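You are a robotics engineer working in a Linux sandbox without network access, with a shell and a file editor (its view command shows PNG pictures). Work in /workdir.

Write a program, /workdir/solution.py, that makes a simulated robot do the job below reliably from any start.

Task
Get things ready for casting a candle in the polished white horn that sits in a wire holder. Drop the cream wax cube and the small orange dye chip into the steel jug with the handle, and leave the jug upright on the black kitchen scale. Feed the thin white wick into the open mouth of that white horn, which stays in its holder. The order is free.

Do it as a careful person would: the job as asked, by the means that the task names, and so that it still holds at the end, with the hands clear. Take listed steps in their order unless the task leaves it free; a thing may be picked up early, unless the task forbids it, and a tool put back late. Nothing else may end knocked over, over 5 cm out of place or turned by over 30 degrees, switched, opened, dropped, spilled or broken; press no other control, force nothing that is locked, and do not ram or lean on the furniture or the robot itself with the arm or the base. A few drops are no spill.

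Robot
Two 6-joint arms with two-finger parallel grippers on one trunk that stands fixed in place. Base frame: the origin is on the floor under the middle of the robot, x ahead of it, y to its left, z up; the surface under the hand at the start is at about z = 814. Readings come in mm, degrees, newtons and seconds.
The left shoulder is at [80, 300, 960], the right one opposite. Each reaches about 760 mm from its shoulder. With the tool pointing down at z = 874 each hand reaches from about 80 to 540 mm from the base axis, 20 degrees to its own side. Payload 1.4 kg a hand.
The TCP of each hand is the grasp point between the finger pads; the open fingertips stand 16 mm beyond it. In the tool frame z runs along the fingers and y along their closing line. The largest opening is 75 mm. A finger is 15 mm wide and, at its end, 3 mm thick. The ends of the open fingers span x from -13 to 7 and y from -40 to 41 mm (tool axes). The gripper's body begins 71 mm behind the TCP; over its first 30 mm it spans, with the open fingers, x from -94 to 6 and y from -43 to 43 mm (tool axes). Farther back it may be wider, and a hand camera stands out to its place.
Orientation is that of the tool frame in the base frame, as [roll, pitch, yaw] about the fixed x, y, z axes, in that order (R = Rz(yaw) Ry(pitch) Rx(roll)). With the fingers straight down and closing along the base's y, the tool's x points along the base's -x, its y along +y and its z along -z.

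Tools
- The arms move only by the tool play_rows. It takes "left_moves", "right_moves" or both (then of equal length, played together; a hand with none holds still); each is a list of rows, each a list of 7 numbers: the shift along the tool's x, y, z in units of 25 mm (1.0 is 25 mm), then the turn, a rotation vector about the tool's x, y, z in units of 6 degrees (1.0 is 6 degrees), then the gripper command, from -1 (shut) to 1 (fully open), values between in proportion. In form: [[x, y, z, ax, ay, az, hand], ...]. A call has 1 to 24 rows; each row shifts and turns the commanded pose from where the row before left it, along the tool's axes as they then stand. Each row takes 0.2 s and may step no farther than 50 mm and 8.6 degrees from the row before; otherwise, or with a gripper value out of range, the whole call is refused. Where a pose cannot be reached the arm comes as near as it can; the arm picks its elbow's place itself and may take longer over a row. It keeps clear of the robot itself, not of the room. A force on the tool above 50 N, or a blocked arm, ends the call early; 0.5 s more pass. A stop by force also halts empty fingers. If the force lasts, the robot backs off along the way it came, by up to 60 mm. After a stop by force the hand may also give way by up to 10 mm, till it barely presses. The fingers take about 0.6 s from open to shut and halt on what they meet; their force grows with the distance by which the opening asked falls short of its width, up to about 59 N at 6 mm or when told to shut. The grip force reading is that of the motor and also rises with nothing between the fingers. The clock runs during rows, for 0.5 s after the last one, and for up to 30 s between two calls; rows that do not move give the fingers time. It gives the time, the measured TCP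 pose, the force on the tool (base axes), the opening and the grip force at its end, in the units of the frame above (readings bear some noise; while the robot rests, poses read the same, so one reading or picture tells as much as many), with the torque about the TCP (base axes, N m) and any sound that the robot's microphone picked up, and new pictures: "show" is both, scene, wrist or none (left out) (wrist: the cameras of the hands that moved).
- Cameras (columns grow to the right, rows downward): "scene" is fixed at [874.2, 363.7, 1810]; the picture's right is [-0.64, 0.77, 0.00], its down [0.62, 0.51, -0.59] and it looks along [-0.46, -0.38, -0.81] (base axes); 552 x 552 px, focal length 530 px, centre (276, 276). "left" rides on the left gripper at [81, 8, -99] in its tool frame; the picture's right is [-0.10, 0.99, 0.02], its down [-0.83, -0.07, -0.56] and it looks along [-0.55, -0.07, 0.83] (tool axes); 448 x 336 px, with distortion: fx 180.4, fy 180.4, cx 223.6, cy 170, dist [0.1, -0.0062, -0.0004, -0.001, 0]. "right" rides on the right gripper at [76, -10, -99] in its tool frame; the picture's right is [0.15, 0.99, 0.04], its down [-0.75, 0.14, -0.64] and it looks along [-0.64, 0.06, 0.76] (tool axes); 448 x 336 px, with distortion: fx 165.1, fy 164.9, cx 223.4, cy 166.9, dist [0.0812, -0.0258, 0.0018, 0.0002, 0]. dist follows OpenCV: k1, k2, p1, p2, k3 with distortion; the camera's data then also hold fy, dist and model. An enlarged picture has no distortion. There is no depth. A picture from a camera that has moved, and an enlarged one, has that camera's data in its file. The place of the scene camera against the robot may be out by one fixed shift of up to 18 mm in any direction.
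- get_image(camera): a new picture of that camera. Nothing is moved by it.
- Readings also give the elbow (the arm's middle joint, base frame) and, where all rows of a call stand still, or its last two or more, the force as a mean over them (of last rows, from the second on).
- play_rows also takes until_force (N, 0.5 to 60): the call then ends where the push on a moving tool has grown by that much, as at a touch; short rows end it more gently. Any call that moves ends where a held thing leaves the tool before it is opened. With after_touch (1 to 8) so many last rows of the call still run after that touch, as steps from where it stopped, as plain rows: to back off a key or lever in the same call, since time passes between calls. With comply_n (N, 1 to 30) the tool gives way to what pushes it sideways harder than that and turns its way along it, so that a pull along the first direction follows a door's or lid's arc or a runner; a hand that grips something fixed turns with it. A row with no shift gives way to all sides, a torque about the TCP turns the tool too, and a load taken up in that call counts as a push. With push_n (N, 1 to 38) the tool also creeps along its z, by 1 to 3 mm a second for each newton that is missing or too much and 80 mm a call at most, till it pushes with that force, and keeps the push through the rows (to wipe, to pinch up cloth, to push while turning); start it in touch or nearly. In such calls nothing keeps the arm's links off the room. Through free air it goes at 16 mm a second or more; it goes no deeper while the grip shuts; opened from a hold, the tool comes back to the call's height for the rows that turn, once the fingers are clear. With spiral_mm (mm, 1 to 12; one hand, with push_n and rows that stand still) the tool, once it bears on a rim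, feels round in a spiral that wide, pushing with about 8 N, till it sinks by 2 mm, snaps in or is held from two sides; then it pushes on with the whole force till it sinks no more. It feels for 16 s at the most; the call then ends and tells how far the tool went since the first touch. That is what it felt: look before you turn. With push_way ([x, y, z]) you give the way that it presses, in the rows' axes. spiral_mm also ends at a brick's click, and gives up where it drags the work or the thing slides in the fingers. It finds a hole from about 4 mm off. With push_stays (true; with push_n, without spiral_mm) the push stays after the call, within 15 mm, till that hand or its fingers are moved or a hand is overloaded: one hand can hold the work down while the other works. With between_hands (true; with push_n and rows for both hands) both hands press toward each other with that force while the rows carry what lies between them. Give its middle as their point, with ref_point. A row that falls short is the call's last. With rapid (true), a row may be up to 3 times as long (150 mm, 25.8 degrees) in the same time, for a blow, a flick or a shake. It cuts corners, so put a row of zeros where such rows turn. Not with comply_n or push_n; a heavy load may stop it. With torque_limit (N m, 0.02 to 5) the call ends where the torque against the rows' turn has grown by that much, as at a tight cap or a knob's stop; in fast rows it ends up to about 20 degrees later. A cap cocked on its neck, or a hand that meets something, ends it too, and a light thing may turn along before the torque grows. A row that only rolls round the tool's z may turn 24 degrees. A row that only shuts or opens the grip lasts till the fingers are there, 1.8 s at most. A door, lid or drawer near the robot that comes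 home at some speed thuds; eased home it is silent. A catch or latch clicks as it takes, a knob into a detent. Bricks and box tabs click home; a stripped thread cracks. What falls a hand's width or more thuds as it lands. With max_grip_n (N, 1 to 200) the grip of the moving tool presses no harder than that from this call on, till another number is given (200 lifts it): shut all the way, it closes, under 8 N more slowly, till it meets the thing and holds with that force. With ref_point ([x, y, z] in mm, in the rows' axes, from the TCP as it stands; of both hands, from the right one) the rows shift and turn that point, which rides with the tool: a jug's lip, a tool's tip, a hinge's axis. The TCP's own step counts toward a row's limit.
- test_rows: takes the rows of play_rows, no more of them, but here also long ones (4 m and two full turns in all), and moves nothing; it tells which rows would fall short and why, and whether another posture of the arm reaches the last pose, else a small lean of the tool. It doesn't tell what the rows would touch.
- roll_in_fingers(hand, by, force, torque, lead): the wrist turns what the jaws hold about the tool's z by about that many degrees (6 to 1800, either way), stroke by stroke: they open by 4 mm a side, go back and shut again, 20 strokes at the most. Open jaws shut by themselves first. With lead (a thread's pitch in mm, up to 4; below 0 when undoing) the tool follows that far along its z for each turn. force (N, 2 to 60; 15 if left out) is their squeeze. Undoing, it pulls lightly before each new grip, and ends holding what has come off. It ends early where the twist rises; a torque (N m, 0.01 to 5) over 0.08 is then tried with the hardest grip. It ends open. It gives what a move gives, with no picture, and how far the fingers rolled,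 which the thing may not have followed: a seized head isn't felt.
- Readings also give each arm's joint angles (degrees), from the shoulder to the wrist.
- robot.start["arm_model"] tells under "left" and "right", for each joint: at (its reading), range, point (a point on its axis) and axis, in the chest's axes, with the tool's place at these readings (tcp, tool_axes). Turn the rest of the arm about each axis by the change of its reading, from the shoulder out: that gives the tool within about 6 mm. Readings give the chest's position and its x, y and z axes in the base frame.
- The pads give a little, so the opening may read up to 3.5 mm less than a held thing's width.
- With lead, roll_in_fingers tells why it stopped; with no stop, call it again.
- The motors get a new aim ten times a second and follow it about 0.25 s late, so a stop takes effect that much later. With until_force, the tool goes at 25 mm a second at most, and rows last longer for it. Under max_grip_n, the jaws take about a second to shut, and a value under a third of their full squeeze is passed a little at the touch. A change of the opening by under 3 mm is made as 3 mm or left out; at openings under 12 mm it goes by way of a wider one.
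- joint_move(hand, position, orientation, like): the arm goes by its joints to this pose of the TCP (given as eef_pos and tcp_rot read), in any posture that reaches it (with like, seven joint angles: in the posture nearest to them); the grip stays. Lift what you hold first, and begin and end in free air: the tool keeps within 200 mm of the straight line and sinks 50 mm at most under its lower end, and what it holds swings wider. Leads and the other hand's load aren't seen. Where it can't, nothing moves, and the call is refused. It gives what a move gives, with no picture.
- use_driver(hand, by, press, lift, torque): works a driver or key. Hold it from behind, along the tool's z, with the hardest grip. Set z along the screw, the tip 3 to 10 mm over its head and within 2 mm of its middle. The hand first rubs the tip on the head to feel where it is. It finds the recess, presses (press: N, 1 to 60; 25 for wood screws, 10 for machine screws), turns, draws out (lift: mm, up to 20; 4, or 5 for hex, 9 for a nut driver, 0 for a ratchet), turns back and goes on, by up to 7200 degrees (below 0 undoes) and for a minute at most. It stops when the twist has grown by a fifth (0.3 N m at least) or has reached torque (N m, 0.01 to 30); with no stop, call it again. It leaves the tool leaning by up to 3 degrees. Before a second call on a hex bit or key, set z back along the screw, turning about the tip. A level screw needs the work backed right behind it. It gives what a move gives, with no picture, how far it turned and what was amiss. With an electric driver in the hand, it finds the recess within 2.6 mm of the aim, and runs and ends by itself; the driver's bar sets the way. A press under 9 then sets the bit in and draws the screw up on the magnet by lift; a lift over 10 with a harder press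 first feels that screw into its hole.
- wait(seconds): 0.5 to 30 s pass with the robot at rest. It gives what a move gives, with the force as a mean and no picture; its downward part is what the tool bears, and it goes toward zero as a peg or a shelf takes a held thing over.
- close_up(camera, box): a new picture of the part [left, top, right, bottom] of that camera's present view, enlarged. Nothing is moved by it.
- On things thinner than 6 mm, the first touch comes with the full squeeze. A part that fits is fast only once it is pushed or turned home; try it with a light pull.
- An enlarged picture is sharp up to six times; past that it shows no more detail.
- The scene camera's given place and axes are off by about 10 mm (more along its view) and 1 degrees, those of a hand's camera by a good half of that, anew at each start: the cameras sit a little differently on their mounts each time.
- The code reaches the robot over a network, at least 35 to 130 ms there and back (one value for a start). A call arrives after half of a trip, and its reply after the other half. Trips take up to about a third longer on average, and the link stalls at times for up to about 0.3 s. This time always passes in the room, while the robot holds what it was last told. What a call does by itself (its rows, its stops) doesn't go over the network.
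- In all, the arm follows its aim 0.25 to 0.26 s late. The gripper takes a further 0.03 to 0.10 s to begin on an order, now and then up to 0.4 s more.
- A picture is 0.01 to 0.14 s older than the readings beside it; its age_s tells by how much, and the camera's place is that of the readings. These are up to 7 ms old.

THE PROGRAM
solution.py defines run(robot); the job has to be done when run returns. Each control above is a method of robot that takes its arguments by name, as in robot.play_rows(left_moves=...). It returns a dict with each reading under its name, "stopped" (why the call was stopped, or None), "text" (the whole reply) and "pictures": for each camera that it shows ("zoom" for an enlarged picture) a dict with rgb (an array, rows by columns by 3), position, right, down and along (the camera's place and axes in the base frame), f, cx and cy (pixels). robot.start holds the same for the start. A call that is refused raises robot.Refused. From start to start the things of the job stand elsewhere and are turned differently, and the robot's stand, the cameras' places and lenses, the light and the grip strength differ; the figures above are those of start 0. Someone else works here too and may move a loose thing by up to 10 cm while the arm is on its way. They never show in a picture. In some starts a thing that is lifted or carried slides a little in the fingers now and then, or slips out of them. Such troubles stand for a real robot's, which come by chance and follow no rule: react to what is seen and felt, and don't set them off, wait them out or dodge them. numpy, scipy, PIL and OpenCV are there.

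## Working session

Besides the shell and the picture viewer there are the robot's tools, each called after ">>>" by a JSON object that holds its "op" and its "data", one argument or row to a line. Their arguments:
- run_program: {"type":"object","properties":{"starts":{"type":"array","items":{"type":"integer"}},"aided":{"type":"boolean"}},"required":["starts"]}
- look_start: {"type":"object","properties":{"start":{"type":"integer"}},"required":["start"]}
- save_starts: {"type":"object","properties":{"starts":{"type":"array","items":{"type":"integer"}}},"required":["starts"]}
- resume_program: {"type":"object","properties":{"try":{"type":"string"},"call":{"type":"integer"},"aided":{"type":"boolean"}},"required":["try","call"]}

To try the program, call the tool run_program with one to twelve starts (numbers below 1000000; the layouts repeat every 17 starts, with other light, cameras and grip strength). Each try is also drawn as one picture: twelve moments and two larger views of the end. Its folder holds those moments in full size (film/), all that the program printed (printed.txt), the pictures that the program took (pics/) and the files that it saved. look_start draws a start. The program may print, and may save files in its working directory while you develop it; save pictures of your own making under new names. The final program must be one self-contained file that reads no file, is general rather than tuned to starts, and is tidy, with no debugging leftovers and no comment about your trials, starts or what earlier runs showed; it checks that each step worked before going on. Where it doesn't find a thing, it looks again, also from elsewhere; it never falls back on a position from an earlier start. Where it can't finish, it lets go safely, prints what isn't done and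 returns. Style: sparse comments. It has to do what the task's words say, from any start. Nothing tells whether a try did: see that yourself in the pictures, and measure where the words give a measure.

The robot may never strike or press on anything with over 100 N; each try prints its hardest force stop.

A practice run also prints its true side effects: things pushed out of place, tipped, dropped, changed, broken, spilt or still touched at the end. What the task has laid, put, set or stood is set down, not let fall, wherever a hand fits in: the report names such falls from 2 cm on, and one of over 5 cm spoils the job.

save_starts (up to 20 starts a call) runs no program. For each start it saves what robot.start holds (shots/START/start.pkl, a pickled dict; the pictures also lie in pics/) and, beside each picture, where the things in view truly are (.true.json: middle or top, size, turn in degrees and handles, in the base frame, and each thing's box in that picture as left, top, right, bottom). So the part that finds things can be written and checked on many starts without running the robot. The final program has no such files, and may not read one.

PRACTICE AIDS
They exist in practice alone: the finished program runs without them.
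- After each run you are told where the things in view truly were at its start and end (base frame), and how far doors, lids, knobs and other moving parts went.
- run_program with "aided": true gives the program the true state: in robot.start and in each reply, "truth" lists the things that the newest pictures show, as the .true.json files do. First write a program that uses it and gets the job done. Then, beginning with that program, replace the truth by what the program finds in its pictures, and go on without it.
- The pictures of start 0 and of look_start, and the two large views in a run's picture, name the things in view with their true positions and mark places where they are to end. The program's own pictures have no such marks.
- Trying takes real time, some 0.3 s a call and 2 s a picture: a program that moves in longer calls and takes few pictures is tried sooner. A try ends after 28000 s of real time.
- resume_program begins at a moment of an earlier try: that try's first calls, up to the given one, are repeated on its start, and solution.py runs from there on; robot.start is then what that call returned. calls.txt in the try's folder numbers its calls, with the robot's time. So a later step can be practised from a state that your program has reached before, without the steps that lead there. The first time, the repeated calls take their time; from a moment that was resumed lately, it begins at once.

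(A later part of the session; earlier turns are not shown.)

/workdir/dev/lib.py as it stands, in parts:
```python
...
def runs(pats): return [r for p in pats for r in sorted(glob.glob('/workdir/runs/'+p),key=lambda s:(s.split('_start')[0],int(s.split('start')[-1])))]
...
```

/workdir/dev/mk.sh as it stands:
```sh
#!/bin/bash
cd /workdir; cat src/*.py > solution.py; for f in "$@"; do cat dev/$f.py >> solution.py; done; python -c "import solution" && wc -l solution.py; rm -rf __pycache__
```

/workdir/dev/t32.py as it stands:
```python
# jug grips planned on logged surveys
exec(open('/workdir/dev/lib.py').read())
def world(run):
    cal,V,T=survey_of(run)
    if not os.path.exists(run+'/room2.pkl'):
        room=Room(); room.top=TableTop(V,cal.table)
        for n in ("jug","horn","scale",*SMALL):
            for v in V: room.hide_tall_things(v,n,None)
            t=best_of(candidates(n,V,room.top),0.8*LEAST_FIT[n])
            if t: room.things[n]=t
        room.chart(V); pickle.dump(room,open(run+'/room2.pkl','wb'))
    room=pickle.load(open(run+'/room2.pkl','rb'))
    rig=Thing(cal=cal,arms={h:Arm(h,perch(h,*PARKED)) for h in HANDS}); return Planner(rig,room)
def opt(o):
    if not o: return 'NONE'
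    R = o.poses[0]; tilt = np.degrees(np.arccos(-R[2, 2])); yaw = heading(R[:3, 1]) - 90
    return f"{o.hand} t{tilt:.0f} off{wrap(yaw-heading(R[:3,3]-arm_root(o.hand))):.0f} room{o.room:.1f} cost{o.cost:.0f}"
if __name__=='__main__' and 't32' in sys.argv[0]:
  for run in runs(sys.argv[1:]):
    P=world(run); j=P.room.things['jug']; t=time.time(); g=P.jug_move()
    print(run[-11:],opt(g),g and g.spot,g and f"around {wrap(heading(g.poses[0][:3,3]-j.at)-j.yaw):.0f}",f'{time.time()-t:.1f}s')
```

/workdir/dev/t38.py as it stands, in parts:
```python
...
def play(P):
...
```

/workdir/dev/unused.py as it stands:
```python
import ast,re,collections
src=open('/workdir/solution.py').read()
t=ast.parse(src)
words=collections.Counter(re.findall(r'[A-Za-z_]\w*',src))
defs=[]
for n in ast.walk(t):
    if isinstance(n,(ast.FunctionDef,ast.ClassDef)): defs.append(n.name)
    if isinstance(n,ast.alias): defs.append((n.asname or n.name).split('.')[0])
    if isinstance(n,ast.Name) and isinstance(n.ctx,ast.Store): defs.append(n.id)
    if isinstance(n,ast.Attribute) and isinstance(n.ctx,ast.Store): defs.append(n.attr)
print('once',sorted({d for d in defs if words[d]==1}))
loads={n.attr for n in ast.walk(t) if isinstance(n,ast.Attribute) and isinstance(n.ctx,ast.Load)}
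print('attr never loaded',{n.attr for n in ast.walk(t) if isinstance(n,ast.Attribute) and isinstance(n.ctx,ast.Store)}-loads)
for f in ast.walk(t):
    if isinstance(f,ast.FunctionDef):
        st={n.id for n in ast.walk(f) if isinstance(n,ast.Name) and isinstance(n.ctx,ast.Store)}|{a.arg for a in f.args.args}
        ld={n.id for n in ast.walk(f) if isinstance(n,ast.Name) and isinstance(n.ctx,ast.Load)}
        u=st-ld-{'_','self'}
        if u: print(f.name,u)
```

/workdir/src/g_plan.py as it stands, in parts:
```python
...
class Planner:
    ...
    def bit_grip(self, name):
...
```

```bash
cd /workdir && cat > dev/t43.py <<'E'
exec(open('/workdir/dev/t38.py').read())
for run in runs(sys.argv[1:]):
    P=world(run); g=P.bit_grip('dye chip') if 'dye chip' in P.room.things else None
    out,left=play(P); print('L',int(run.split('start')[-1])%17,f'chip at first {g and round(g.cost)}',' '.join(out),left,flush=True)
E
(python dev/t43.py '013_*' > /tmp/a.txt &  python dev/t43.py '021_*' 011_start2[123] > /tmp/b.txt; wait); sort -k2 -n /tmp/a.txt /tmp/b.txt; (python dev/t38.py 'range(0,25)' > /tmp/a.txt &  python dev/t38.py 'range(25,50)' > /tmp/b.txt; wait); cat /tmp/a.txt /tmp/b.txt | cut -c1-150
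```

```text
L 0 chip at first 2 wick:l1/r22 cube:r8/r28 jug:r13/r8t42^42r34 chip:r2/r31 []
L 1 chip at first 6 wick:r2/r23 cube:l3/r26 jug:r9/r10t36^42r42 chip:r4/r29 []
L 2 chip at first 0 wick:r0/r34 cube:l3/r21 jug:r16/r8t42^42r33 chip:r1/r31 []
L 3 chip at first 5 wick:r4/r24 cube:l11/r17 jug:l20/r10t36^42r37 jug:r6/r10t30^42r38 chip:r7/r14 []
L 4 chip at first 2 wick:l1/r28 cube:l3/r20 jug:r3/r11t30^42r33 chip:r2/r22 []
L 5 chip at first 9 wick:l0/r32 cube:l3/r21 jug:l2/r11t30^42r32 chip:l2/r31 []
L 6 chip at first 5 wick:l0/r30 cube:l0/r25 jug:r15/r8t42^42r54 chip:l9/r29 []
L 7 chip at first 2 cube:l3/r19 wick:l8/r16 jug:l18/r12t24^42r33 jug:r7/r10t36^42r53 chip:l7/r31 []
L 7 chip at first 2 wick:l3/r23 cube:l3/r19 jug:l18/r12t24^42r34 jug:r7/r10t36^42r56 chip:l7/r31 []
L 9 chip at first 6 wick:r2/r22 cube:r9/r27 jug:r15/r8t42^42r30 chip:r1/r31 []
L 9 chip at first 8 wick:r1/r24 cube:r8/r23 jug:r15/r8t42^42r32 chip:r2/r31 []
L 10 chip at first 1 wick:l1/r25 cube:l3/r28 jug:l13/r12t24^42r30 jug:r2/r12t24^42r66 chip:r2/r31 []
L 10 chip at first 1 wick:l2/r23 cube:l10/r17 jug:l14/r12t24^42r25 jug:r2/r12t24^42r56 chip:r2/r31 []
L 11 chip at first 19 wick:l0/r28 cube:l9/r17 jug:l6/r10t36^42r32 chip:l3/r31 []
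L 12 chip at first 11 wick:l3/r21 cube:l2/r22 jug:l17/r12t24^42r69 jug:r4/r11t30^42r57 chip:r4/r31 []
L 12 chip at first 8 wick:l3/r22 cube:l2/r32 jug:l15/r12t24^42r69 jug:r3/r12t24^42r64 chip:r4/r30 []
L 13 chip at first 1 wick:l0/r30 cube:l2/r28 jug:r19/r8t42^42r33 chip:r2/r31 []
L 13 chip at first 1 wick:l0/r34 cube:l2/r33 jug:r19/r8t42^42r32 chip:r2/r31 []
L 14 chip at first 2 wick:l1/r31 cube:l0/r33 jug:l6/r9t36^42r33 chip:l6/r24 []
L 15 chip at first 2 wick:r0/r25 cube:l1/r33 jug:l16/r8t42^42r33 chip:l7/r31 []
L 15 chip at first 2 wick:r0/r26 cube:l1/r33 jug:l16/r8t42^42r29 chip:l7/r30 []
L 16 chip at first 2 wick:r0/r23 cube:l1/r20 jug:l16/r12t24^42r48 jug:r3/r12t24^42r32 chip:r2/r25 []
L 16 chip at first 2 wick:r0/r33 cube:l0/r29 jug:l17/r12t24^42r49 jug:r3/r12t24^42r33 chip:r3/r23 []
0 L 14 wick:l1/r40 jug:l5/r9t36^42r31 cube:l5/r21 chip:l3/r22
1 L 1 wick:r2/r23 cube:l2/r31 jug:r10/r10t36^42r42 chip:r1/r31
2 L 14 wick:l1/r27 cube:l1/r21 jug:l5/r9t36^42r38 chip:l5/r17
3 L 13 wick:l1/r21 cube:l2/r18 jug:r6/r10t36^42r34 chip:r4/r31
4 L 12 wick:l3/r22 cube:l3/r34 jug:l14/r12t24^42r44 jug:r3/r12t24^42r63 chip:r4/r30
5 L 11 wick:l1/r30 cube:l3/r24 jug:l5/r10t36^42r32 chip:r1/r31
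6 L 1 wick:r2/r23 cube:r5/r29 jug:r6/r11t30^42r42 chip:r14/r13
7 L 16 wick:r0/r23 cube:l3/r33 jug:r5/r9t36^42r35 chip:r11/r19
8 L 11 wick:l0/r28 cube:l1/r33 jug:l5/r10t36^42r40 chip:r2/r26
9 L 0 wick:l1/r22 cube:l7/r17 jug:r3/r10t36^42r33 chip:r1/r31
10 L 12 wick:l3/r22 cube:l12/r13 chip:l33/r4 jug:l17/r12t24^42r72 jug:r4/r12t24^42r64
11 L 12 wick:l3/r21 cube:l12/r33 jug:l14/r12t24^42r32 jug:r3/r11t30^42r44 chip:r4/r31
12 L 10 wick:r1/r26 cube:l1/r33 jug:r5/r10t36^42r32 chip:r2/r31
13 L 15 wick:r0/r26 cube:l7/r26 jug:l15/r8t42^42r33 chip:r4/r31
14 L 12 wick:l4/r25 cube:l3/r26 jug:l17/r12t24^42r43 jug:r5/r11t30^42r43 chip:r3/r31
15 L 15 wick:r0/r26 cube:l4/r29 jug:r5/r10t36^42r42 chip:r1/r31
16 L 2 wick:r0/r34 jug:r4/r12t24^42r46 cube:r6/r17 chip:r8/r13
17 L 12 wick:l3/r22 jug:r15/r8t42^42r28 cube:r1/r33 chip:r3/r19
18 L 15 wick:r0/r26 cube:r9/r16 jug:r19/r8t42^42r14 chip:r1/r31
19 L 7 wick:l3/r23 cube:l10/r17 jug:l15/r12t24^42r33 jug:r3/r11t30^42r39 chip:l5/r31
20 L 15 wick:r0/r26 cube:l7/r18 jug:r2/r11t30^42r37 chip:r1/r28
21 L 16 wick:r0/r33 cube:l10/r13 jug:l14/r12t24^42r44 jug:r2/r12t24^42r42 chip:r2/r28
22 L 12 wick:l3/r22 cube:l2/r33 jug:l13/r12t24^42r26 jug:r3/r12t24^42r64 chip:r5/r19
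23 L 7 cube:l2/r23 wick:l8/r16 jug:l15/r12t24^42r32 jug:r2/r11t30^42r42 chip:r5/r26
24 L 3 wick:r4/r24 jug:l13/r12t24^42r37 jug:r2/r12t24^42r45 cube:r3/r23 chip:l7/r31
25 L 2 wick:r0/r34 cube:l1/r23 jug:r14/r8t42^42r33 chip:r0/r31
26 L 14 wick:l0/r26 cube:l3/r26 jug:l8/r9t36^42r33 chip:r4/r28
27 L 7 wick:l8/r16 cube:l14/r18 jug:l27/r12t24^42r44 jug:r15/r8t42^42r24 chip:r4/r31
28 L 10 wick:l1/r27 cube:l11/r20 jug:l14/r12t24^42r35 jug:r3/r12t24^42r66 chip:r4/r31
29 L 15 wick:r0/r26 cube:l1/r33 jug:r14/r8t42^42r43 chip:r2/r31
30 L 10 wick:l2/r30 cube:l20/r9 jug:r3/r10t36^42r29 chip:r5/r31
31 L 2 wick:r0/r34 cube:r6/r22 jug:l20/r12t24^42r14 jug:r2/r12t24^42r34 chip:r1/r27
32 L 14 wick:l0/r40 cube:l1/r33 jug:l6/r9t36^42r33 chip:l13/r22
33 L 14 wick:l0/r40 cube:l1/r33 jug:l6/r9t36^42r33 chip:r3/r31
34 L 10 wick:l1/r23 jug:l16/r12t24^42r18 cube:l12/r12 jug:r3/r12t24^42r59 chip:r6/r16
35 L 10 wick:l1/r23 cube:l25/r6 jug:l15/r12t24^42r32 jug:r4/r12t24^42r57 chip:l6/r31
36 L 3 wick:r4/r24 cube:l11/r18 jug:l15/r12t24^42r37 jug:r4/r12t24^42r51 chip:l9/r23
37 L 12 wick:l3/r21 cube:l4/r24 chip:r6/r30 jug:r15/r8t42^42r72
38 L 15 wick:r0/r25 cube:l9/r25 jug:l16/r8t42^42r33 chip:r1/r21
39 L 16 wick:r0/r23 cube:l2/r29 jug:l15/r12t24^42r32 jug:r2/r12t24^42r41 chip:r3/r31
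40 L 7 wick:l3/r23 cube:l4/r24 jug:l22/r12t24^42r34 jug:r9/r10t36^42r34 chip:r10/r12
41 L 10 wick:l1/r28 cube:l1/r29 jug:l14/r12t24^42r38 jug:r2/r12t24^42r58 chip:l8/r22
42 L 10 wick:l1/r23 cube:l2/r25 jug:l14/r12t24^42r51 jug:r2/r12t24^42r56 chip:l26/r14
43 L 2 wick:r1/r29 cube:l3/r18 jug:r13/r9t36^42r33 chip:r6/r31
44 L 11 wick:l0/r28 cube:l1/r33 jug:l5/r10t36^42r43 chip:l27/r11
45 L 15 wick:r0/r26 cube:l3/r23 jug:l17/r8t42^42r33 chip:r3/r31
46 L 2 wick:r0/r34 cube:l1/r30 jug:l14/r12t24^42r34 jug:r2/r12t24^42r72 chip:l8/r24
47 L 10 wick:l1/r23 cube:l2/r23 jug:l16/r12t24^42r62 jug:r4/r12t24^42r57 chip:r5/r26
48 L 12 wick:l4/r21 cube:l3/r33 jug:l16/r12t24^42r47 jug:r3/r11t30^42r32 chip:r7/r13
49 L 7 wick:l8/r16 cube:l13/r19 jug:l16/r12t24^42r68 jug:r4/r10t36^42r27 chip:l6/r31
```

```bash
cd /workdir && dev/mk.sh && awk 'length>120' solution.py && python dev/unused.py
```

```text
1983 solution.py
once ['__call__']
attr never loaded set()
```

>>> {"op": "run_program", "data": {
  "starts": [6800,6801,6802,6803,6804,6805,6806,6807,6808]
}}

```text
start 6800: the program ran to its end; ended at 208 s after 158 calls; force stops 0; side effects: none; picture: runs/043_start6800/film.png
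truly, at the start (base frame, mm): wax cube middle [528.0, -94.0, 827.0], turned 95.0 degrees; big wax jug middle [381.0, 222.0, 877.0], turned 32.0 degrees; dye chip middle [354.0, 27.0, 819.0], turned -167.0 degrees; kitchen scale pan top [498.0, -264.0, 832.0], turned -66.0 degrees; tabbed wick middle [586.0, -122.0, 866.0], turned -102.0 degrees; polished horn middle [755.0, -25.0, 953.0], turned -14.0 degrees; kitchen scale tare button middle [429.0, -352.0, 833.0], slid to -0.0 (shut 0.0, open 2.0); kitchen scale middle [482.0, -271.0, 823.0], turned -66.0 degrees; dye tray middle [527.0, 173.0, 818.0], turned -126.0 degrees; stirring stick middle [565.0, 486.0, 817.0], turned -68.0 degrees; slotted wick bar middle [623.0, -326.0, 817.0], turned -87.0 degrees; slotted wick bar middle [613.0, -207.0, 817.0], turned -82.0 degrees; lighter button middle [661.0, -301.0, 837.0], slid to -0.0 (shut 0.0, open 6.0); lighter safety slide middle [663.0, -274.0, 836.0], slid to -0.0 (shut 0.0, open 6.0); long lighter middle [661.0, -316.0, 824.0], turned -93.0 degrees; wax tray middle [723.0, 156.0, 823.0], turned -91.0 degrees
truly, at the end (base frame, mm): wax cube middle [482.0, -243.0, 851.0], turned -87.0 degrees; big wax jug middle [518.0, -269.0, 895.0], turned -6.0 degrees; dye chip middle [504.0, -266.0, 841.0], turned 94.0 degrees; kitchen scale pan top [498.0, -264.0, 832.0], turned -66.0 degrees; tabbed wick middle [664.0, -7.0, 999.0], turned -68.0 degrees; polished horn middle [755.0, -25.0, 953.0], turned -14.0 degrees; kitchen scale tare button middle [429.0, -352.0, 833.0], slid to -0.0 (shut 0.0, open 2.0); kitchen scale middle [482.0, -271.0, 823.0], turned -66.0 degrees; stirring stick middle [565.0, 486.0, 817.0], turned -68.0 degrees; cow horn middle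 [401.0, -665.0, 832.0], turned -99.0 degrees; dye tray middle [527.0, 173.0, 818.0], turned -126.0 degrees; slotted wick bar middle [623.0, -326.0, 817.0], turned -87.0 degrees; lighter button middle [661.0, -301.0, 837.0], slid to -0.0 (shut 0.0, open 6.0); slotted wick bar middle [613.0, -207.0, 817.0], turned -82.0 degrees; lighter safety slide middle [663.0, -274.0, 836.0], slid to -0.0 (shut 0.0, open 6.0); long lighter middle [661.0, -316.0, 824.0], turned -93.0 degrees
truly, parts that move: kitchen scale tare button slides from 0 (shut) to 2 (open) mm: -0 at the start, -0 to -0 on the way, -0 at the end; lighter button slides from 0 (shut) to 6 (open) mm: -0 at the start, -0 to -0 on the way, -0 at the end; lighter safety slide slides from 0 (shut) to 6 (open) mm: -0 at the start, -0 to -0 on the way, -0 at the end
Done.

start 6801: the program ran to its end; ended at 252 s after 208 calls; force stops 0; side effects: none; picture: runs/043_start6801/film.png
truly, at the start (base frame, mm): wax cube middle [475.0, -39.0, 847.0], turned -13.0 degrees; big wax jug middle [395.0, 144.0, 898.0], turned 136.0 degrees; dye chip middle [514.0, 41.0, 839.0], turned -120.0 degrees; kitchen scale pan top [402.0, -294.0, 852.0], turned -105.0 degrees; tabbed wick middle [541.0, -162.0, 887.0], turned -101.0 degrees; polished horn middle [746.0, -120.0, 975.0], turned -16.0 degrees; kitchen scale middle [385.0, -289.0, 843.0], turned -105.0 degrees; slotted wick bar middle [554.0, -252.0, 837.0], turned 87.0 degrees; slotted wick bar middle [535.0, -404.0, 837.0], turned -67.0 degrees; funnel middle [485.0, 339.0, 895.0], turned -89.0 degrees; lighter button middle [594.0, -294.0, 858.0], slid to -0.0 (shut 0.0, open 6.0); lighter safety slide middle [597.0, -267.0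, 856.0], slid to -0.0 (shut 0.0, open 6.0); long lighter middle [592.0, -309.0, 844.0], turned -96.0 degrees; candle snuffer middle [643.0, -352.0, 852.0], turned -96.0 degrees; dye tray middle [565.0, 205.0, 838.0], turned -85.0 degrees; linseed oil bottle middle [439.0, -577.0, 906.0], turned 146.0 degrees
truly, at the end (base frame, mm): big wax jug middle [420.0, -266.0, 916.0], turned 58.0 degrees; dye chip middle [385.0, -258.0, 861.0], turned 173.0 degrees; kitchen scale pan top [402.0, -294.0, 852.0], turned -105.0 degrees; polished horn middle [746.0, -120.0, 975.0], turned -16.0 degrees; kitchen scale tare button middle [291.0, -320.0, 853.0], slid to -0.0 (shut 0.0, open 2.0); funnel middle [485.0, 339.0, 895.0], turned -89.0 degrees; kitchen scale middle [385.0, -289.0, 843.0], turned -105.0 degrees; oil bottle cap middle [439.0, -577.0, 974.0], turned 146.0 degrees; linseed oil bottle middle [439.0, -577.0, 906.0], turned 146.0 degrees; slotted wick bar middle [535.0, -404.0, 837.0], turned -67.0 degrees; slotted wick bar middle [554.0, -252.0, 837.0], turned 87.0 degrees; lighter button middle [594.0, -294.0, 858.0], slid to -0.0 (shut 0.0, open 6.0); lighter safety slide middle [597.0, -267.0, 856.0], slid to -0.0 (shut 0.0, open 6.0); dye tray middle [565.0, 205.0, 838.0], turned -85.0 degrees; long lighter middle [592.0, -309.0, 844.0], turned -96.0 degrees; cow horn middle [255.0, -671.0, 852.0], turned -110.0 degrees
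truly, parts that move: lighter button slides from 0 (shut) to 6 (open) mm: -0 at the start, -0 to -0 on the way, -0 at the end; lighter safety slide slides from 0 (shut) to 6 (open) mm: -0 at the start, -0 to -0 on the way, -0 at the end; kitchen scale tare button slides from 0 (shut) to 2 (open) mm: -0 at the start, -0 to -0 on the way, -0 at the end
Looking again: the dye chip is not held
Done.

start 6802: the program ran to its end; ended at 257 s after 216 calls; force stops 0; side effects: none; picture: runs/043_start6802/film.png
truly, at the start (base frame, mm): wax cube middle [480.0, 32.0, 806.0], turned 11.0 degrees; big wax jug middle [406.0, 165.0, 855.0], turned -52.0 degrees; dye chip middle [380.0, 43.0, 798.0], turned -122.0 degrees; kitchen scale pan top [435.0, -207.0, 810.0], turned -108.0 degrees; tabbed wick middle [541.0, -120.0, 844.0], turned -104.0 degrees; polished horn middle [710.0, -55.0, 929.0], turned -18.0 degrees; kitchen scale tare button middle [327.0, -226.0, 811.0], slid to -0.0 (shut 0.0, open 2.0); kitchen scale middle [419.0, -202.0, 802.0], turned -108.0 degrees; linseed oil bottle middle [416.0, -438.0, 863.0], turned -5.0 degrees; oil bottle cap middle [416.0, -438.0, 927.0], turned -5.0 degrees; funnel middle [446.0, 420.0, 852.0], turned -159.0 degrees; slotted wick bar middle [535.0, -369.0, 796.0], turned -78.0 degrees; slotted wick bar middle [554.0, -193.0, 796.0], turned -94.0 degrees; dye tray middle [566.0, 218.0, 797.0], turned -144.0 degrees; lighter button middle [601.0, -236.0, 816.0], slid to -0.0 (shut 0.0, open 6.0); lighter safety slide middle [604.0, -210.0, 815.0], slid to -0.0 (shut 0.0, open 6.0)
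truly, at the end (base frame, mm): big wax jug middle [417.0, -217.0, 872.0], turned -155.0 degrees; dye chip middle [465.0, -193.0, 820.0], turned -171.0 degrees; kitchen scale pan top [435.0, -207.0, 810.0], turned -108.0 degrees; polished horn middle [710.0, -55.0, 929.0], turned -18.0 degrees; oil bottle cap middle [416.0, -438.0, 927.0], turned -5.0 degrees; linseed oil bottle middle [416.0, -438.0, 863.0], turned -5.0 degrees; funnel middle [446.0, 420.0, 852.0], turned -159.0 degrees; kitchen scale tare button middle [327.0, -226.0, 811.0], slid to -0.0 (shut 0.0, open 2.0); kitchen scale middle [419.0, -202.0, 802.0], turned -108.0 degrees; cow horn middle [263.0, -590.0, 811.0], turned -110.0 degrees; slotted wick bar middle [535.0, -369.0, 796.0], turned -78.0 degrees; lighter button middle [601.0, -236.0, 816.0], slid to -0.0 (shut 0.0, open 6.0); slotted wick bar middle [554.0, -193.0, 796.0], turned -94.0 degrees; dye tray middle [566.0, 218.0, 797.0], turned -144.0 degrees; candle snuffer middle [635.0, -332.0, 811.0], turned -97.0 degrees; long lighter middle [599.0, -250.0, 803.0], turned -98.0 degrees
truly, parts that move: kitchen scale tare button slides from 0 (shut) to 2 (open) mm: -0 at the start, -0 to -0 on the way, -0 at the end; lighter button slides from 0 (shut) to 6 (open) mm: -0 at the start, -0 to -0 on the way, -0 at the end; lighter safety slide slides from 0 (shut) to 6 (open) mm: -0 at the start, -0 to -0 on the way, -0 at the end
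Looking again: stopped in row 8 (right hand): the held thing left the tool; the commanded pose is now the measured one
Done.

start 6803: the program ran to its end; ended at 344 s after 287 calls; force stops 0; side effects: none; picture: runs/043_start6803/film.png
truly, at the start (base frame, mm): wax cube middle [456.0, 29.0, 822.0], turned 132.0 degrees; big wax jug middle [485.0, 202.0, 872.0], turned 120.0 degrees; dye chip middle [417.0, -78.0, 814.0], turned -69.0 degrees; kitchen scale pan top [441.0, -218.0, 826.0], turned -113.0 degrees; tabbed wick middle [583.0, -91.0, 860.0], turned -112.0 degrees; polished horn middle [780.0, -58.0, 946.0], turned -20.0 degrees; kitchen scale middle [425.0, -211.0, 818.0], turned -113.0 degrees; kitchen scale tare button middle [330.0, -227.0, 827.0], slid to -0.0 (shut 0.0, open 2.0); slotted wick bar middle [562.0, -315.0, 812.0], turned -116.0 degrees; funnel middle [484.0, -492.0, 869.0], turned 111.0 degrees; lighter button middle [626.0, -271.0, 832.0], slid to -0.0 (shut 0.0, open 6.0); slotted wick bar middle [591.0, -189.0, 812.0], turned -94.0 degrees; dye tray middle [611.0, 232.0, 813.0], turned -62.0 degrees; lighter safety slide middle [629.0, -245.0, 831.0], slid to -0.0 (shut 0.0, open 6.0); long lighter middle [624.0, -286.0, 819.0], turned -96.0 degrees; candle snuffer middle [710.0, -270.0, 827.0], turned -91.0 degrees
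truly, at the end (base frame, mm): big wax jug middle [447.0, -196.0, 889.0], turned 72.0 degrees; tabbed wick middle [692.0, -29.0, 992.0], turned -106.0 degrees; polished horn middle [780.0, -58.0, 946.0], turned -20.0 degrees; kitchen scale tare button middle [330.0, -227.0, 827.0], slid to -0.0 (shut 0.0, open 2.0); funnel middle [484.0, -492.0, 869.0], turned 111.0 degrees; kitchen scale middle [425.0, -211.0, 818.0], turned -113.0 degrees; cow horn middle [297.0, -593.0, 827.0], turned -110.0 degrees; slotted wick bar middle [562.0, -315.0, 812.0], turned -116.0 degrees; dye tray middle [611.0, 232.0, 813.0], turned -62.0 degrees; lighter button middle [626.0, -271.0, 832.0], slid to -0.0 (shut 0.0, open 6.0); lighter safety slide middle [629.0, -245.0, 831.0], slid to -0.0 (shut 0.0, open 6.0); slotted wick bar middle [591.0, -189.0, 812.0], turned -94.0 degrees; long lighter middle [624.0, -286.0, 819.0], turned -96.0 degrees; stirring stick middle [609.0, 551.0, 812.0], turned -118.0 degrees
truly, parts that move: kitchen scale tare button slides from 0 (shut) to 2 (open) mm: -0 at the start, -0 to -0 on the way, -0 at the end; lighter button slides from 0 (shut) to 6 (open) mm: -0 at the start, -0 to -0 on the way, -0 at the end; lighter safety slide slides from 0 (shut) to 6 (open) mm: -0 at the start, -0 to -0 on the way, -0 at the end
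Looking again: stopped in row 7 (right hand): the held thing left the tool; the commanded pose is now the measured one
Looking again: the dye chip is no longer where it was
Done.

start 6804: the program ran to its end; ended at 215 s after 168 calls; force stops 0; side effects: none; picture: runs/043_start6804/film.png
truly, at the start (base frame, mm): wax cube middle [316.0, 60.0, 804.0], turned -157.0 degrees; big wax jug middle [411.0, 139.0, 853.0], turned 112.0 degrees; dye chip middle [387.0, -34.0, 796.0], turned -10.0 degrees; kitchen scale pan top [452.0, -161.0, 808.0], turned -65.0 degrees; tabbed wick middle [573.0, -42.0, 841.0], turned -98.0 degrees; polished horn middle [727.0, 61.0, 926.0], turned 12.0 degrees; kitchen scale tare button middle [386.0, -248.0, 809.0], slid to -0.0 (shut 0.0, open 2.0); kitchen scale middle [437.0, -168.0, 800.0], turned -65.0 degrees; dye tray middle [530.0, 208.0, 795.0], turned -108.0 degrees; slotted wick bar middle [594.0, -259.0, 794.0], turned -71.0 degrees; funnel middle [551.0, -451.0, 849.0], turned -80.0 degrees; cow horn middle [395.0, -560.0, 809.0], turned -98.0 degrees; lighter button middle [635.0, -174.0, 814.0], slid to -0.0 (shut 0.0, open 6.0); slotted wick bar middle [589.0, -111.0, 794.0], turned -81.0 degrees; lighter safety slide middle [632.0, -148.0, 812.0], slid to -0.0 (shut 0.0, open 6.0); long lighter middle [637.0, -188.0, 801.0], turned -84.0 degrees
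truly, at the end (base frame, mm): wax cube middle [456.0, -140.0, 825.0], turned 115.0 degrees; big wax jug middle [467.0, -140.0, 869.0], turned 53.0 degrees; dye chip middle [480.0, -178.0, 817.0], turned 30.0 degrees; kitchen scale pan top [452.0, -161.0, 808.0], turned -65.0 degrees; tabbed wick middle [638.0, 44.0, 970.0], turned -122.0 degrees; polished horn middle [727.0, 61.0, 926.0], turned 12.0 degrees; kitchen scale tare button middle [386.0, -248.0, 809.0], slid to -0.0 (shut 0.0, open 2.0); cow horn middle [395.0, -560.0, 809.0], turned -98.0 degrees; funnel middle [551.0, -451.0, 849.0], turned -80.0 degrees; kitchen scale middle [437.0, -168.0, 800.0], turned -65.0 degrees; dye tray middle [530.0, 208.0, 795.0], turned -108.0 degrees; slotted wick bar middle [594.0, -259.0, 794.0], turned -71.0 degrees; stirring stick middle [467.0, 599.0, 794.0], turned -55.0 degrees; lighter button middle [635.0, -174.0, 814.0], slid to -0.0 (shut 0.0, open 6.0); lighter safety slide middle [632.0, -148.0, 812.0], slid to -0.0 (shut 0.0, open 6.0); slotted wick bar middle [589.0, -111.0, 794.0], turned -81.0 degrees
truly, parts that move: kitchen scale tare button slides from 0 (shut) to 2 (open) mm: -0 at the start, -0 to -0 on the way, -0 at the end; lighter button slides from 0 (shut) to 6 (open) mm: -0 at the start, -0 to -0 on the way, -0 at the end; lighter safety slide slides from 0 (shut) to 6 (open) mm: -0 at the start, -0 to -0 on the way, -0 at the end
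Done.

start 6805: the program ran to its end; ended at 193 s after 151 calls; force stops 0; side effects: none; picture: runs/043_start6805/film.png
truly, at the start (base frame, mm): wax cube middle [407.0, 34.0, 790.0], turned -170.0 degrees; big wax jug middle [357.0, 267.0, 839.0], turned -151.0 degrees; dye chip middle [443.0, 209.0, 782.0], turned -175.0 degrees; kitchen scale pan top [483.0, -78.0, 794.0], turned -84.0 degrees; tabbed wick middle [584.0, 18.0, 827.0], turned -82.0 degrees; polished horn middle [742.0, 103.0, 911.0], turned 22.0 degrees; dye tray middle [523.0, 279.0, 781.0], turned -25.0 degrees; kitchen scale tare button middle [393.0, -138.0, 795.0], slid to -0.0 (shut 0.0, open 2.0); cow horn middle [423.0, -505.0, 795.0], turned -97.0 degrees; wax tray middle [693.0, 331.0, 786.0], turned -83.0 degrees; slotted wick bar middle [583.0, -225.0, 780.0], turned -114.0 degrees; funnel middle [401.0, 501.0, 835.0], turned -108.0 degrees; kitchen scale middle [467.0, -80.0, 786.0], turned -84.0 degrees; stirring stick middle [521.0, 595.0, 780.0], turned -86.0 degrees; oak horn stand middle [738.0, 101.0, 868.0], turned 22.0 degrees; lighter button middle [658.0, -117.0, 800.0], slid to -0.0 (shut 0.0, open 6.0)
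truly, at the end (base frame, mm): wax cube middle [494.0, -91.0, 812.0], turned -145.0 degrees; big wax jug middle [461.0, -69.0, 855.0], turned 159.0 degrees; kitchen scale pan top [483.0, -78.0, 794.0], turned -84.0 degrees; tabbed wick middle [657.0, 73.0, 956.0], turned -76.0 degrees; polished horn middle [742.0, 103.0, 911.0], turned 22.0 degrees; funnel middle [401.0, 501.0, 835.0], turned -108.0 degrees; cow horn middle [423.0, -505.0, 795.0], turned -97.0 degrees; dye tray middle [523.0, 279.0, 781.0], turned -25.0 degrees; kitchen scale tare button middle [393.0, -138.0, 795.0], slid to -0.0 (shut 0.0, open 2.0); slotted wick bar middle [583.0, -225.0, 780.0], turned -114.0 degrees; kitchen scale middle [467.0, -80.0, 786.0], turned -84.0 degrees; stirring stick middle [521.0, 595.0, 780.0], turned -86.0 degrees
truly, parts that move: kitchen scale tare button slides from 0 (shut) to 2 (open) mm: -0 at the start, -0 to -0 on the way, -0 at the end; lighter button slides from 0 (shut) to 6 (open) mm: -0 at the start, -0 to -0 on the way, -0 at the end; lighter safety slide slides from 0 (shut) to 6 (open) mm: -0 at the start, -0 to -0 on the way, -0 at the end
Done.

start 6806: the program ran to its end; ended at 180 s after 150 calls; force stops 0; side effects: none; picture: runs/043_start6806/film.png
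truly, at the start (base frame, mm): wax cube middle [327.0, 52.0, 832.0], turned -39.0 degrees; big wax jug middle [389.0, 206.0, 883.0], turned -8.0 degrees; dye chip middle [548.0, 71.0, 824.0], turned 115.0 degrees; kitchen scale pan top [438.0, -173.0, 837.0], turned -99.0 degrees; tabbed wick middle [586.0, -28.0, 871.0], turned -104.0 degrees; polished horn middle [734.0, 56.0, 959.0], turned -9.0 degrees; dye tray middle [534.0, 254.0, 823.0], turned -63.0 degrees; linseed oil bottle middle [439.0, 387.0, 890.0], turned -172.0 degrees; kitchen scale tare button middle [331.0, -209.0, 838.0], slid to -0.0 (shut 0.0, open 2.0); oil bottle cap middle [439.0, 387.0, 957.0], turned -172.0 degrees; kitchen scale middle [421.0, -170.0, 828.0], turned -99.0 degrees; funnel middle [506.0, -413.0, 879.0], turned -63.0 degrees; slotted wick bar middle [559.0, -274.0, 822.0], turned -140.0 degrees; wax tray middle [691.0, 329.0, 828.0], turned -65.0 degrees; cow horn middle [362.0, -574.0, 837.0], turned -101.0 degrees; lighter button middle [633.0, -186.0, 842.0], slid to -0.0 (shut 0.0, open 6.0)
truly, at the end (base frame, mm): wax cube middle [439.0, -177.0, 854.0], turned -37.0 degrees; big wax jug middle [454.0, -185.0, 900.0], turned -32.0 degrees; dye chip middle [425.0, -177.0, 873.0], turned 108.0 degrees; kitchen scale pan top [438.0, -173.0, 837.0], turned -99.0 degrees; tabbed wick middle [641.0, 73.0, 1005.0], turned -99.0 degrees; polished horn middle [734.0, 57.0, 959.0], turned -9.0 degrees; oil bottle cap middle [439.0, 387.0, 957.0], turned -172.0 degrees; linseed oil bottle middle [439.0, 387.0, 890.0], turned -172.0 degrees; funnel middle [506.0, -413.0, 879.0], turned -63.0 degrees; kitchen scale tare button middle [331.0, -209.0, 838.0], slid to -0.0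 (shut 0.0, open 2.0); cow horn middle [362.0, -574.0, 837.0], turned -101.0 degrees; kitchen scale middle [421.0, -170.0, 828.0], turned -99.0 degrees; dye tray middle [534.0, 254.0, 823.0], turned -63.0 degrees; slotted wick bar middle [559.0, -274.0, 822.0], turned -140.0 degrees; stirring stick middle [516.0, 577.0, 822.0], turned -87.0 degrees; lighter button middle [633.0, -186.0, 842.0], slid to -0.0 (shut 0.0, open 6.0)
truly, parts that move: kitchen scale tare button slides from 0 (shut) to 2 (open) mm: -0 at the start, -0 to -0 on the way, -0 at the end; lighter button slides from 0 (shut) to 6 (open) mm: -0 at the start, -0 to -0 on the way, -0 at the end; lighter safety slide slides from 0 (shut) to 6 (open) mm: -0 at the start, -0 to -0 on the way, -0 at the end
Done.

start 6807: the program ran to its end; ended at 283 s after 226 calls; force stops 0; side effects: none; picture: runs/043_start6807/film.png
truly, at the start (base frame, mm): wax cube middle [420.0, -21.0, 812.0], turned -68.0 degrees; big wax jug middle [483.0, 286.0, 863.0], turned 151.0 degrees; dye chip middle [544.0, 92.0, 804.0], turned 135.0 degrees; kitchen scale pan top [537.0, -118.0, 817.0], turned -79.0 degrees; tabbed wick middle [651.0, -20.0, 851.0], turned -104.0 degrees; polished horn middle [817.0, 11.0, 938.0], turned 6.0 degrees; kitchen scale tare button middle [451.0, -189.0, 818.0], slid to -0.0 (shut 0.0, open 2.0); funnel middle [510.0, -387.0, 859.0], turned -176.0 degrees; cow horn middle [381.0, -537.0, 817.0], turned -108.0 degrees; linseed oil bottle middle [583.0, 442.0, 870.0], turned -175.0 degrees; kitchen scale middle [521.0, -122.0, 808.0], turned -79.0 degrees; oil bottle cap middle [583.0, 442.0, 936.0], turned -175.0 degrees; dye tray middle [649.0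, 274.0, 804.0], turned -95.0 degrees; slotted wick bar middle [650.0, -252.0, 802.0], turned -102.0 degrees; slotted wick bar middle [663.0, -121.0, 802.0], turned -92.0 degrees; lighter button middle [706.0, -180.0, 823.0], slid to -0.0 (shut 0.0, open 6.0)
truly, at the end (base frame, mm): big wax jug middle [542.0, -97.0, 880.0], turned 72.0 degrees; dye chip middle [529.0, -88.0, 829.0], turned 169.0 degrees; kitchen scale pan top [537.0, -118.0, 817.0], turned -79.0 degrees; polished horn middle [817.0, 11.0, 938.0], turned 6.0 degrees; oil bottle cap middle [583.0, 442.0, 936.0], turned -175.0 degrees; funnel middle [510.0, -387.0, 859.0], turned -176.0 degrees; cow horn middle [381.0, -537.0, 817.0], turned -108.0 degrees; linseed oil bottle middle [583.0, 442.0, 870.0], turned -175.0 degrees; kitchen scale tare button middle [451.0, -189.0, 818.0], slid to -0.0 (shut 0.0, open 2.0); kitchen scale middle [521.0, -122.0, 808.0], turned -79.0 degrees; dye tray middle [649.0, 274.0, 804.0], turned -95.0 degrees; slotted wick bar middle [650.0, -252.0, 802.0], turned -102.0 degrees
truly, parts that move: kitchen scale tare button slides from 0 (shut) to 2 (open) mm: -0 at the start, -0 to -0 on the way, -0 at the end; lighter button slides from 0 (shut) to 6 (open) mm: -0 at the start, -0 to -0 on the way, -0 at the end; lighter safety slide slides from 0 (shut) to 6 (open) mm: -0 at the start, -0 to -0 on the way, -0 at the end
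Done.

start 6808: the program ran to its end; ended at 237 s after 187 calls; force stops 0; side effects: none; picture: runs/043_start6808/film.png
truly, at the start (base frame, mm): wax cube middle [370.0, -62.0, 831.0], turned -24.0 degrees; big wax jug middle [474.0, 279.0, 881.0], turned -68.0 degrees; dye chip middle [483.0, -28.0, 823.0], turned -12.0 degrees; kitchen scale pan top [449.0, -205.0, 836.0], turned -97.0 degrees; tabbed wick middle [570.0, -59.0, 870.0], turned -92.0 degrees; polished horn middle [773.0, 29.0, 957.0], turned -4.0 degrees; kitchen scale tare button middle [344.0, -245.0, 837.0], slid to -0.0 (shut 0.0, open 2.0); kitchen scale middle [432.0, -203.0, 827.0], turned -97.0 degrees; slotted wick bar middle [584.0, -323.0, 821.0], turned -133.0 degrees; slotted wick bar middle [581.0, -147.0, 821.0], turned 102.0 degrees; cow horn middle [367.0, -595.0, 836.0], turned -102.0 degrees; dye tray middle [564.0, 232.0, 822.0], turned -93.0 degrees; lighter button middle [674.0, -193.0, 842.0], slid to -0.0 (shut 0.0, open 6.0); lighter safety slide middle [677.0, -166.0, 840.0], slid to -0.0 (shut 0.0, open 6.0); long lighter middle [672.0, -207.0, 828.0], turned -97.0 degrees; linseed oil bottle middle [568.0, 113.0, 889.0], turned -59.0 degrees
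truly, at the end (base frame, mm): wax cube middle [466.0, -191.0, 853.0], turned 144.0 degrees; big wax jug middle [467.0, -215.0, 899.0], turned -29.0 degrees; kitchen scale pan top [449.0, -205.0, 836.0], turned -97.0 degrees; tabbed wick middle [679.0, 36.0, 1002.0], turned -90.0 degrees; polished horn middle [773.0, 29.0, 957.0], turned -4.0 degrees; kitchen scale tare button middle [344.0, -245.0, 837.0], slid to -0.0 (shut 0.0, open 2.0); kitchen scale middle [432.0, -203.0, 827.0], turned -97.0 degrees; cow horn middle [367.0, -595.0, 836.0], turned -102.0 degrees; oil bottle cap middle [568.0, 113.0, 955.0], turned -59.0 degrees; dye tray middle [564.0, 232.0, 822.0], turned -93.0 degrees; slotted wick bar middle [584.0, -323.0, 821.0], turned -133.0 degrees; linseed oil bottle middle [568.0, 113.0, 889.0], turned -59.0 degrees; stirring stick middle [573.0, 565.0, 821.0], turned -53.0 degrees; slotted wick bar middle [581.0, -147.0, 821.0], turned 102.0 degrees; lighter button middle [674.0, -193.0, 842.0], slid to -0.0 (shut 0.0, open 6.0)
truly, parts that move: kitchen scale tare button slides from 0 (shut) to 2 (open) mm: -0 at the start, -0 to -0 on the way, -0 at the end; lighter button slides from 0 (shut) to 6 (open) mm: -0 at the start, -0 to -0 on the way, -0 at the end; lighter safety slide slides from 0 (shut) to 6 (open) mm: -0 at the start, -0 to -0 on the way, -0 at the end
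Done.
```

```bash
cd /workdir && ls runs | tail -20 && md5sum solution.py && cp solution.py /tmp/solution_043.py && bash dev/mk.sh && md5sum solution.py && wc -l solution.py
```

```text
031_start3416
033_start3412
034_start3409
035_start3412
036_start3412
037_start3412
038_start3409
039_start3412
040_start3412
041_start3412
042_start3412
043_start6800
043_start6801
043_start6802
043_start6803
043_start6804
043_start6805
043_start6806
043_start6807
043_start6808
d07b3fa853c6a57f529b38b6550f6827  solution.py
1983 solution.py
d07b3fa853c6a57f529b38b6550f6827  solution.py
1983 solution.py
```

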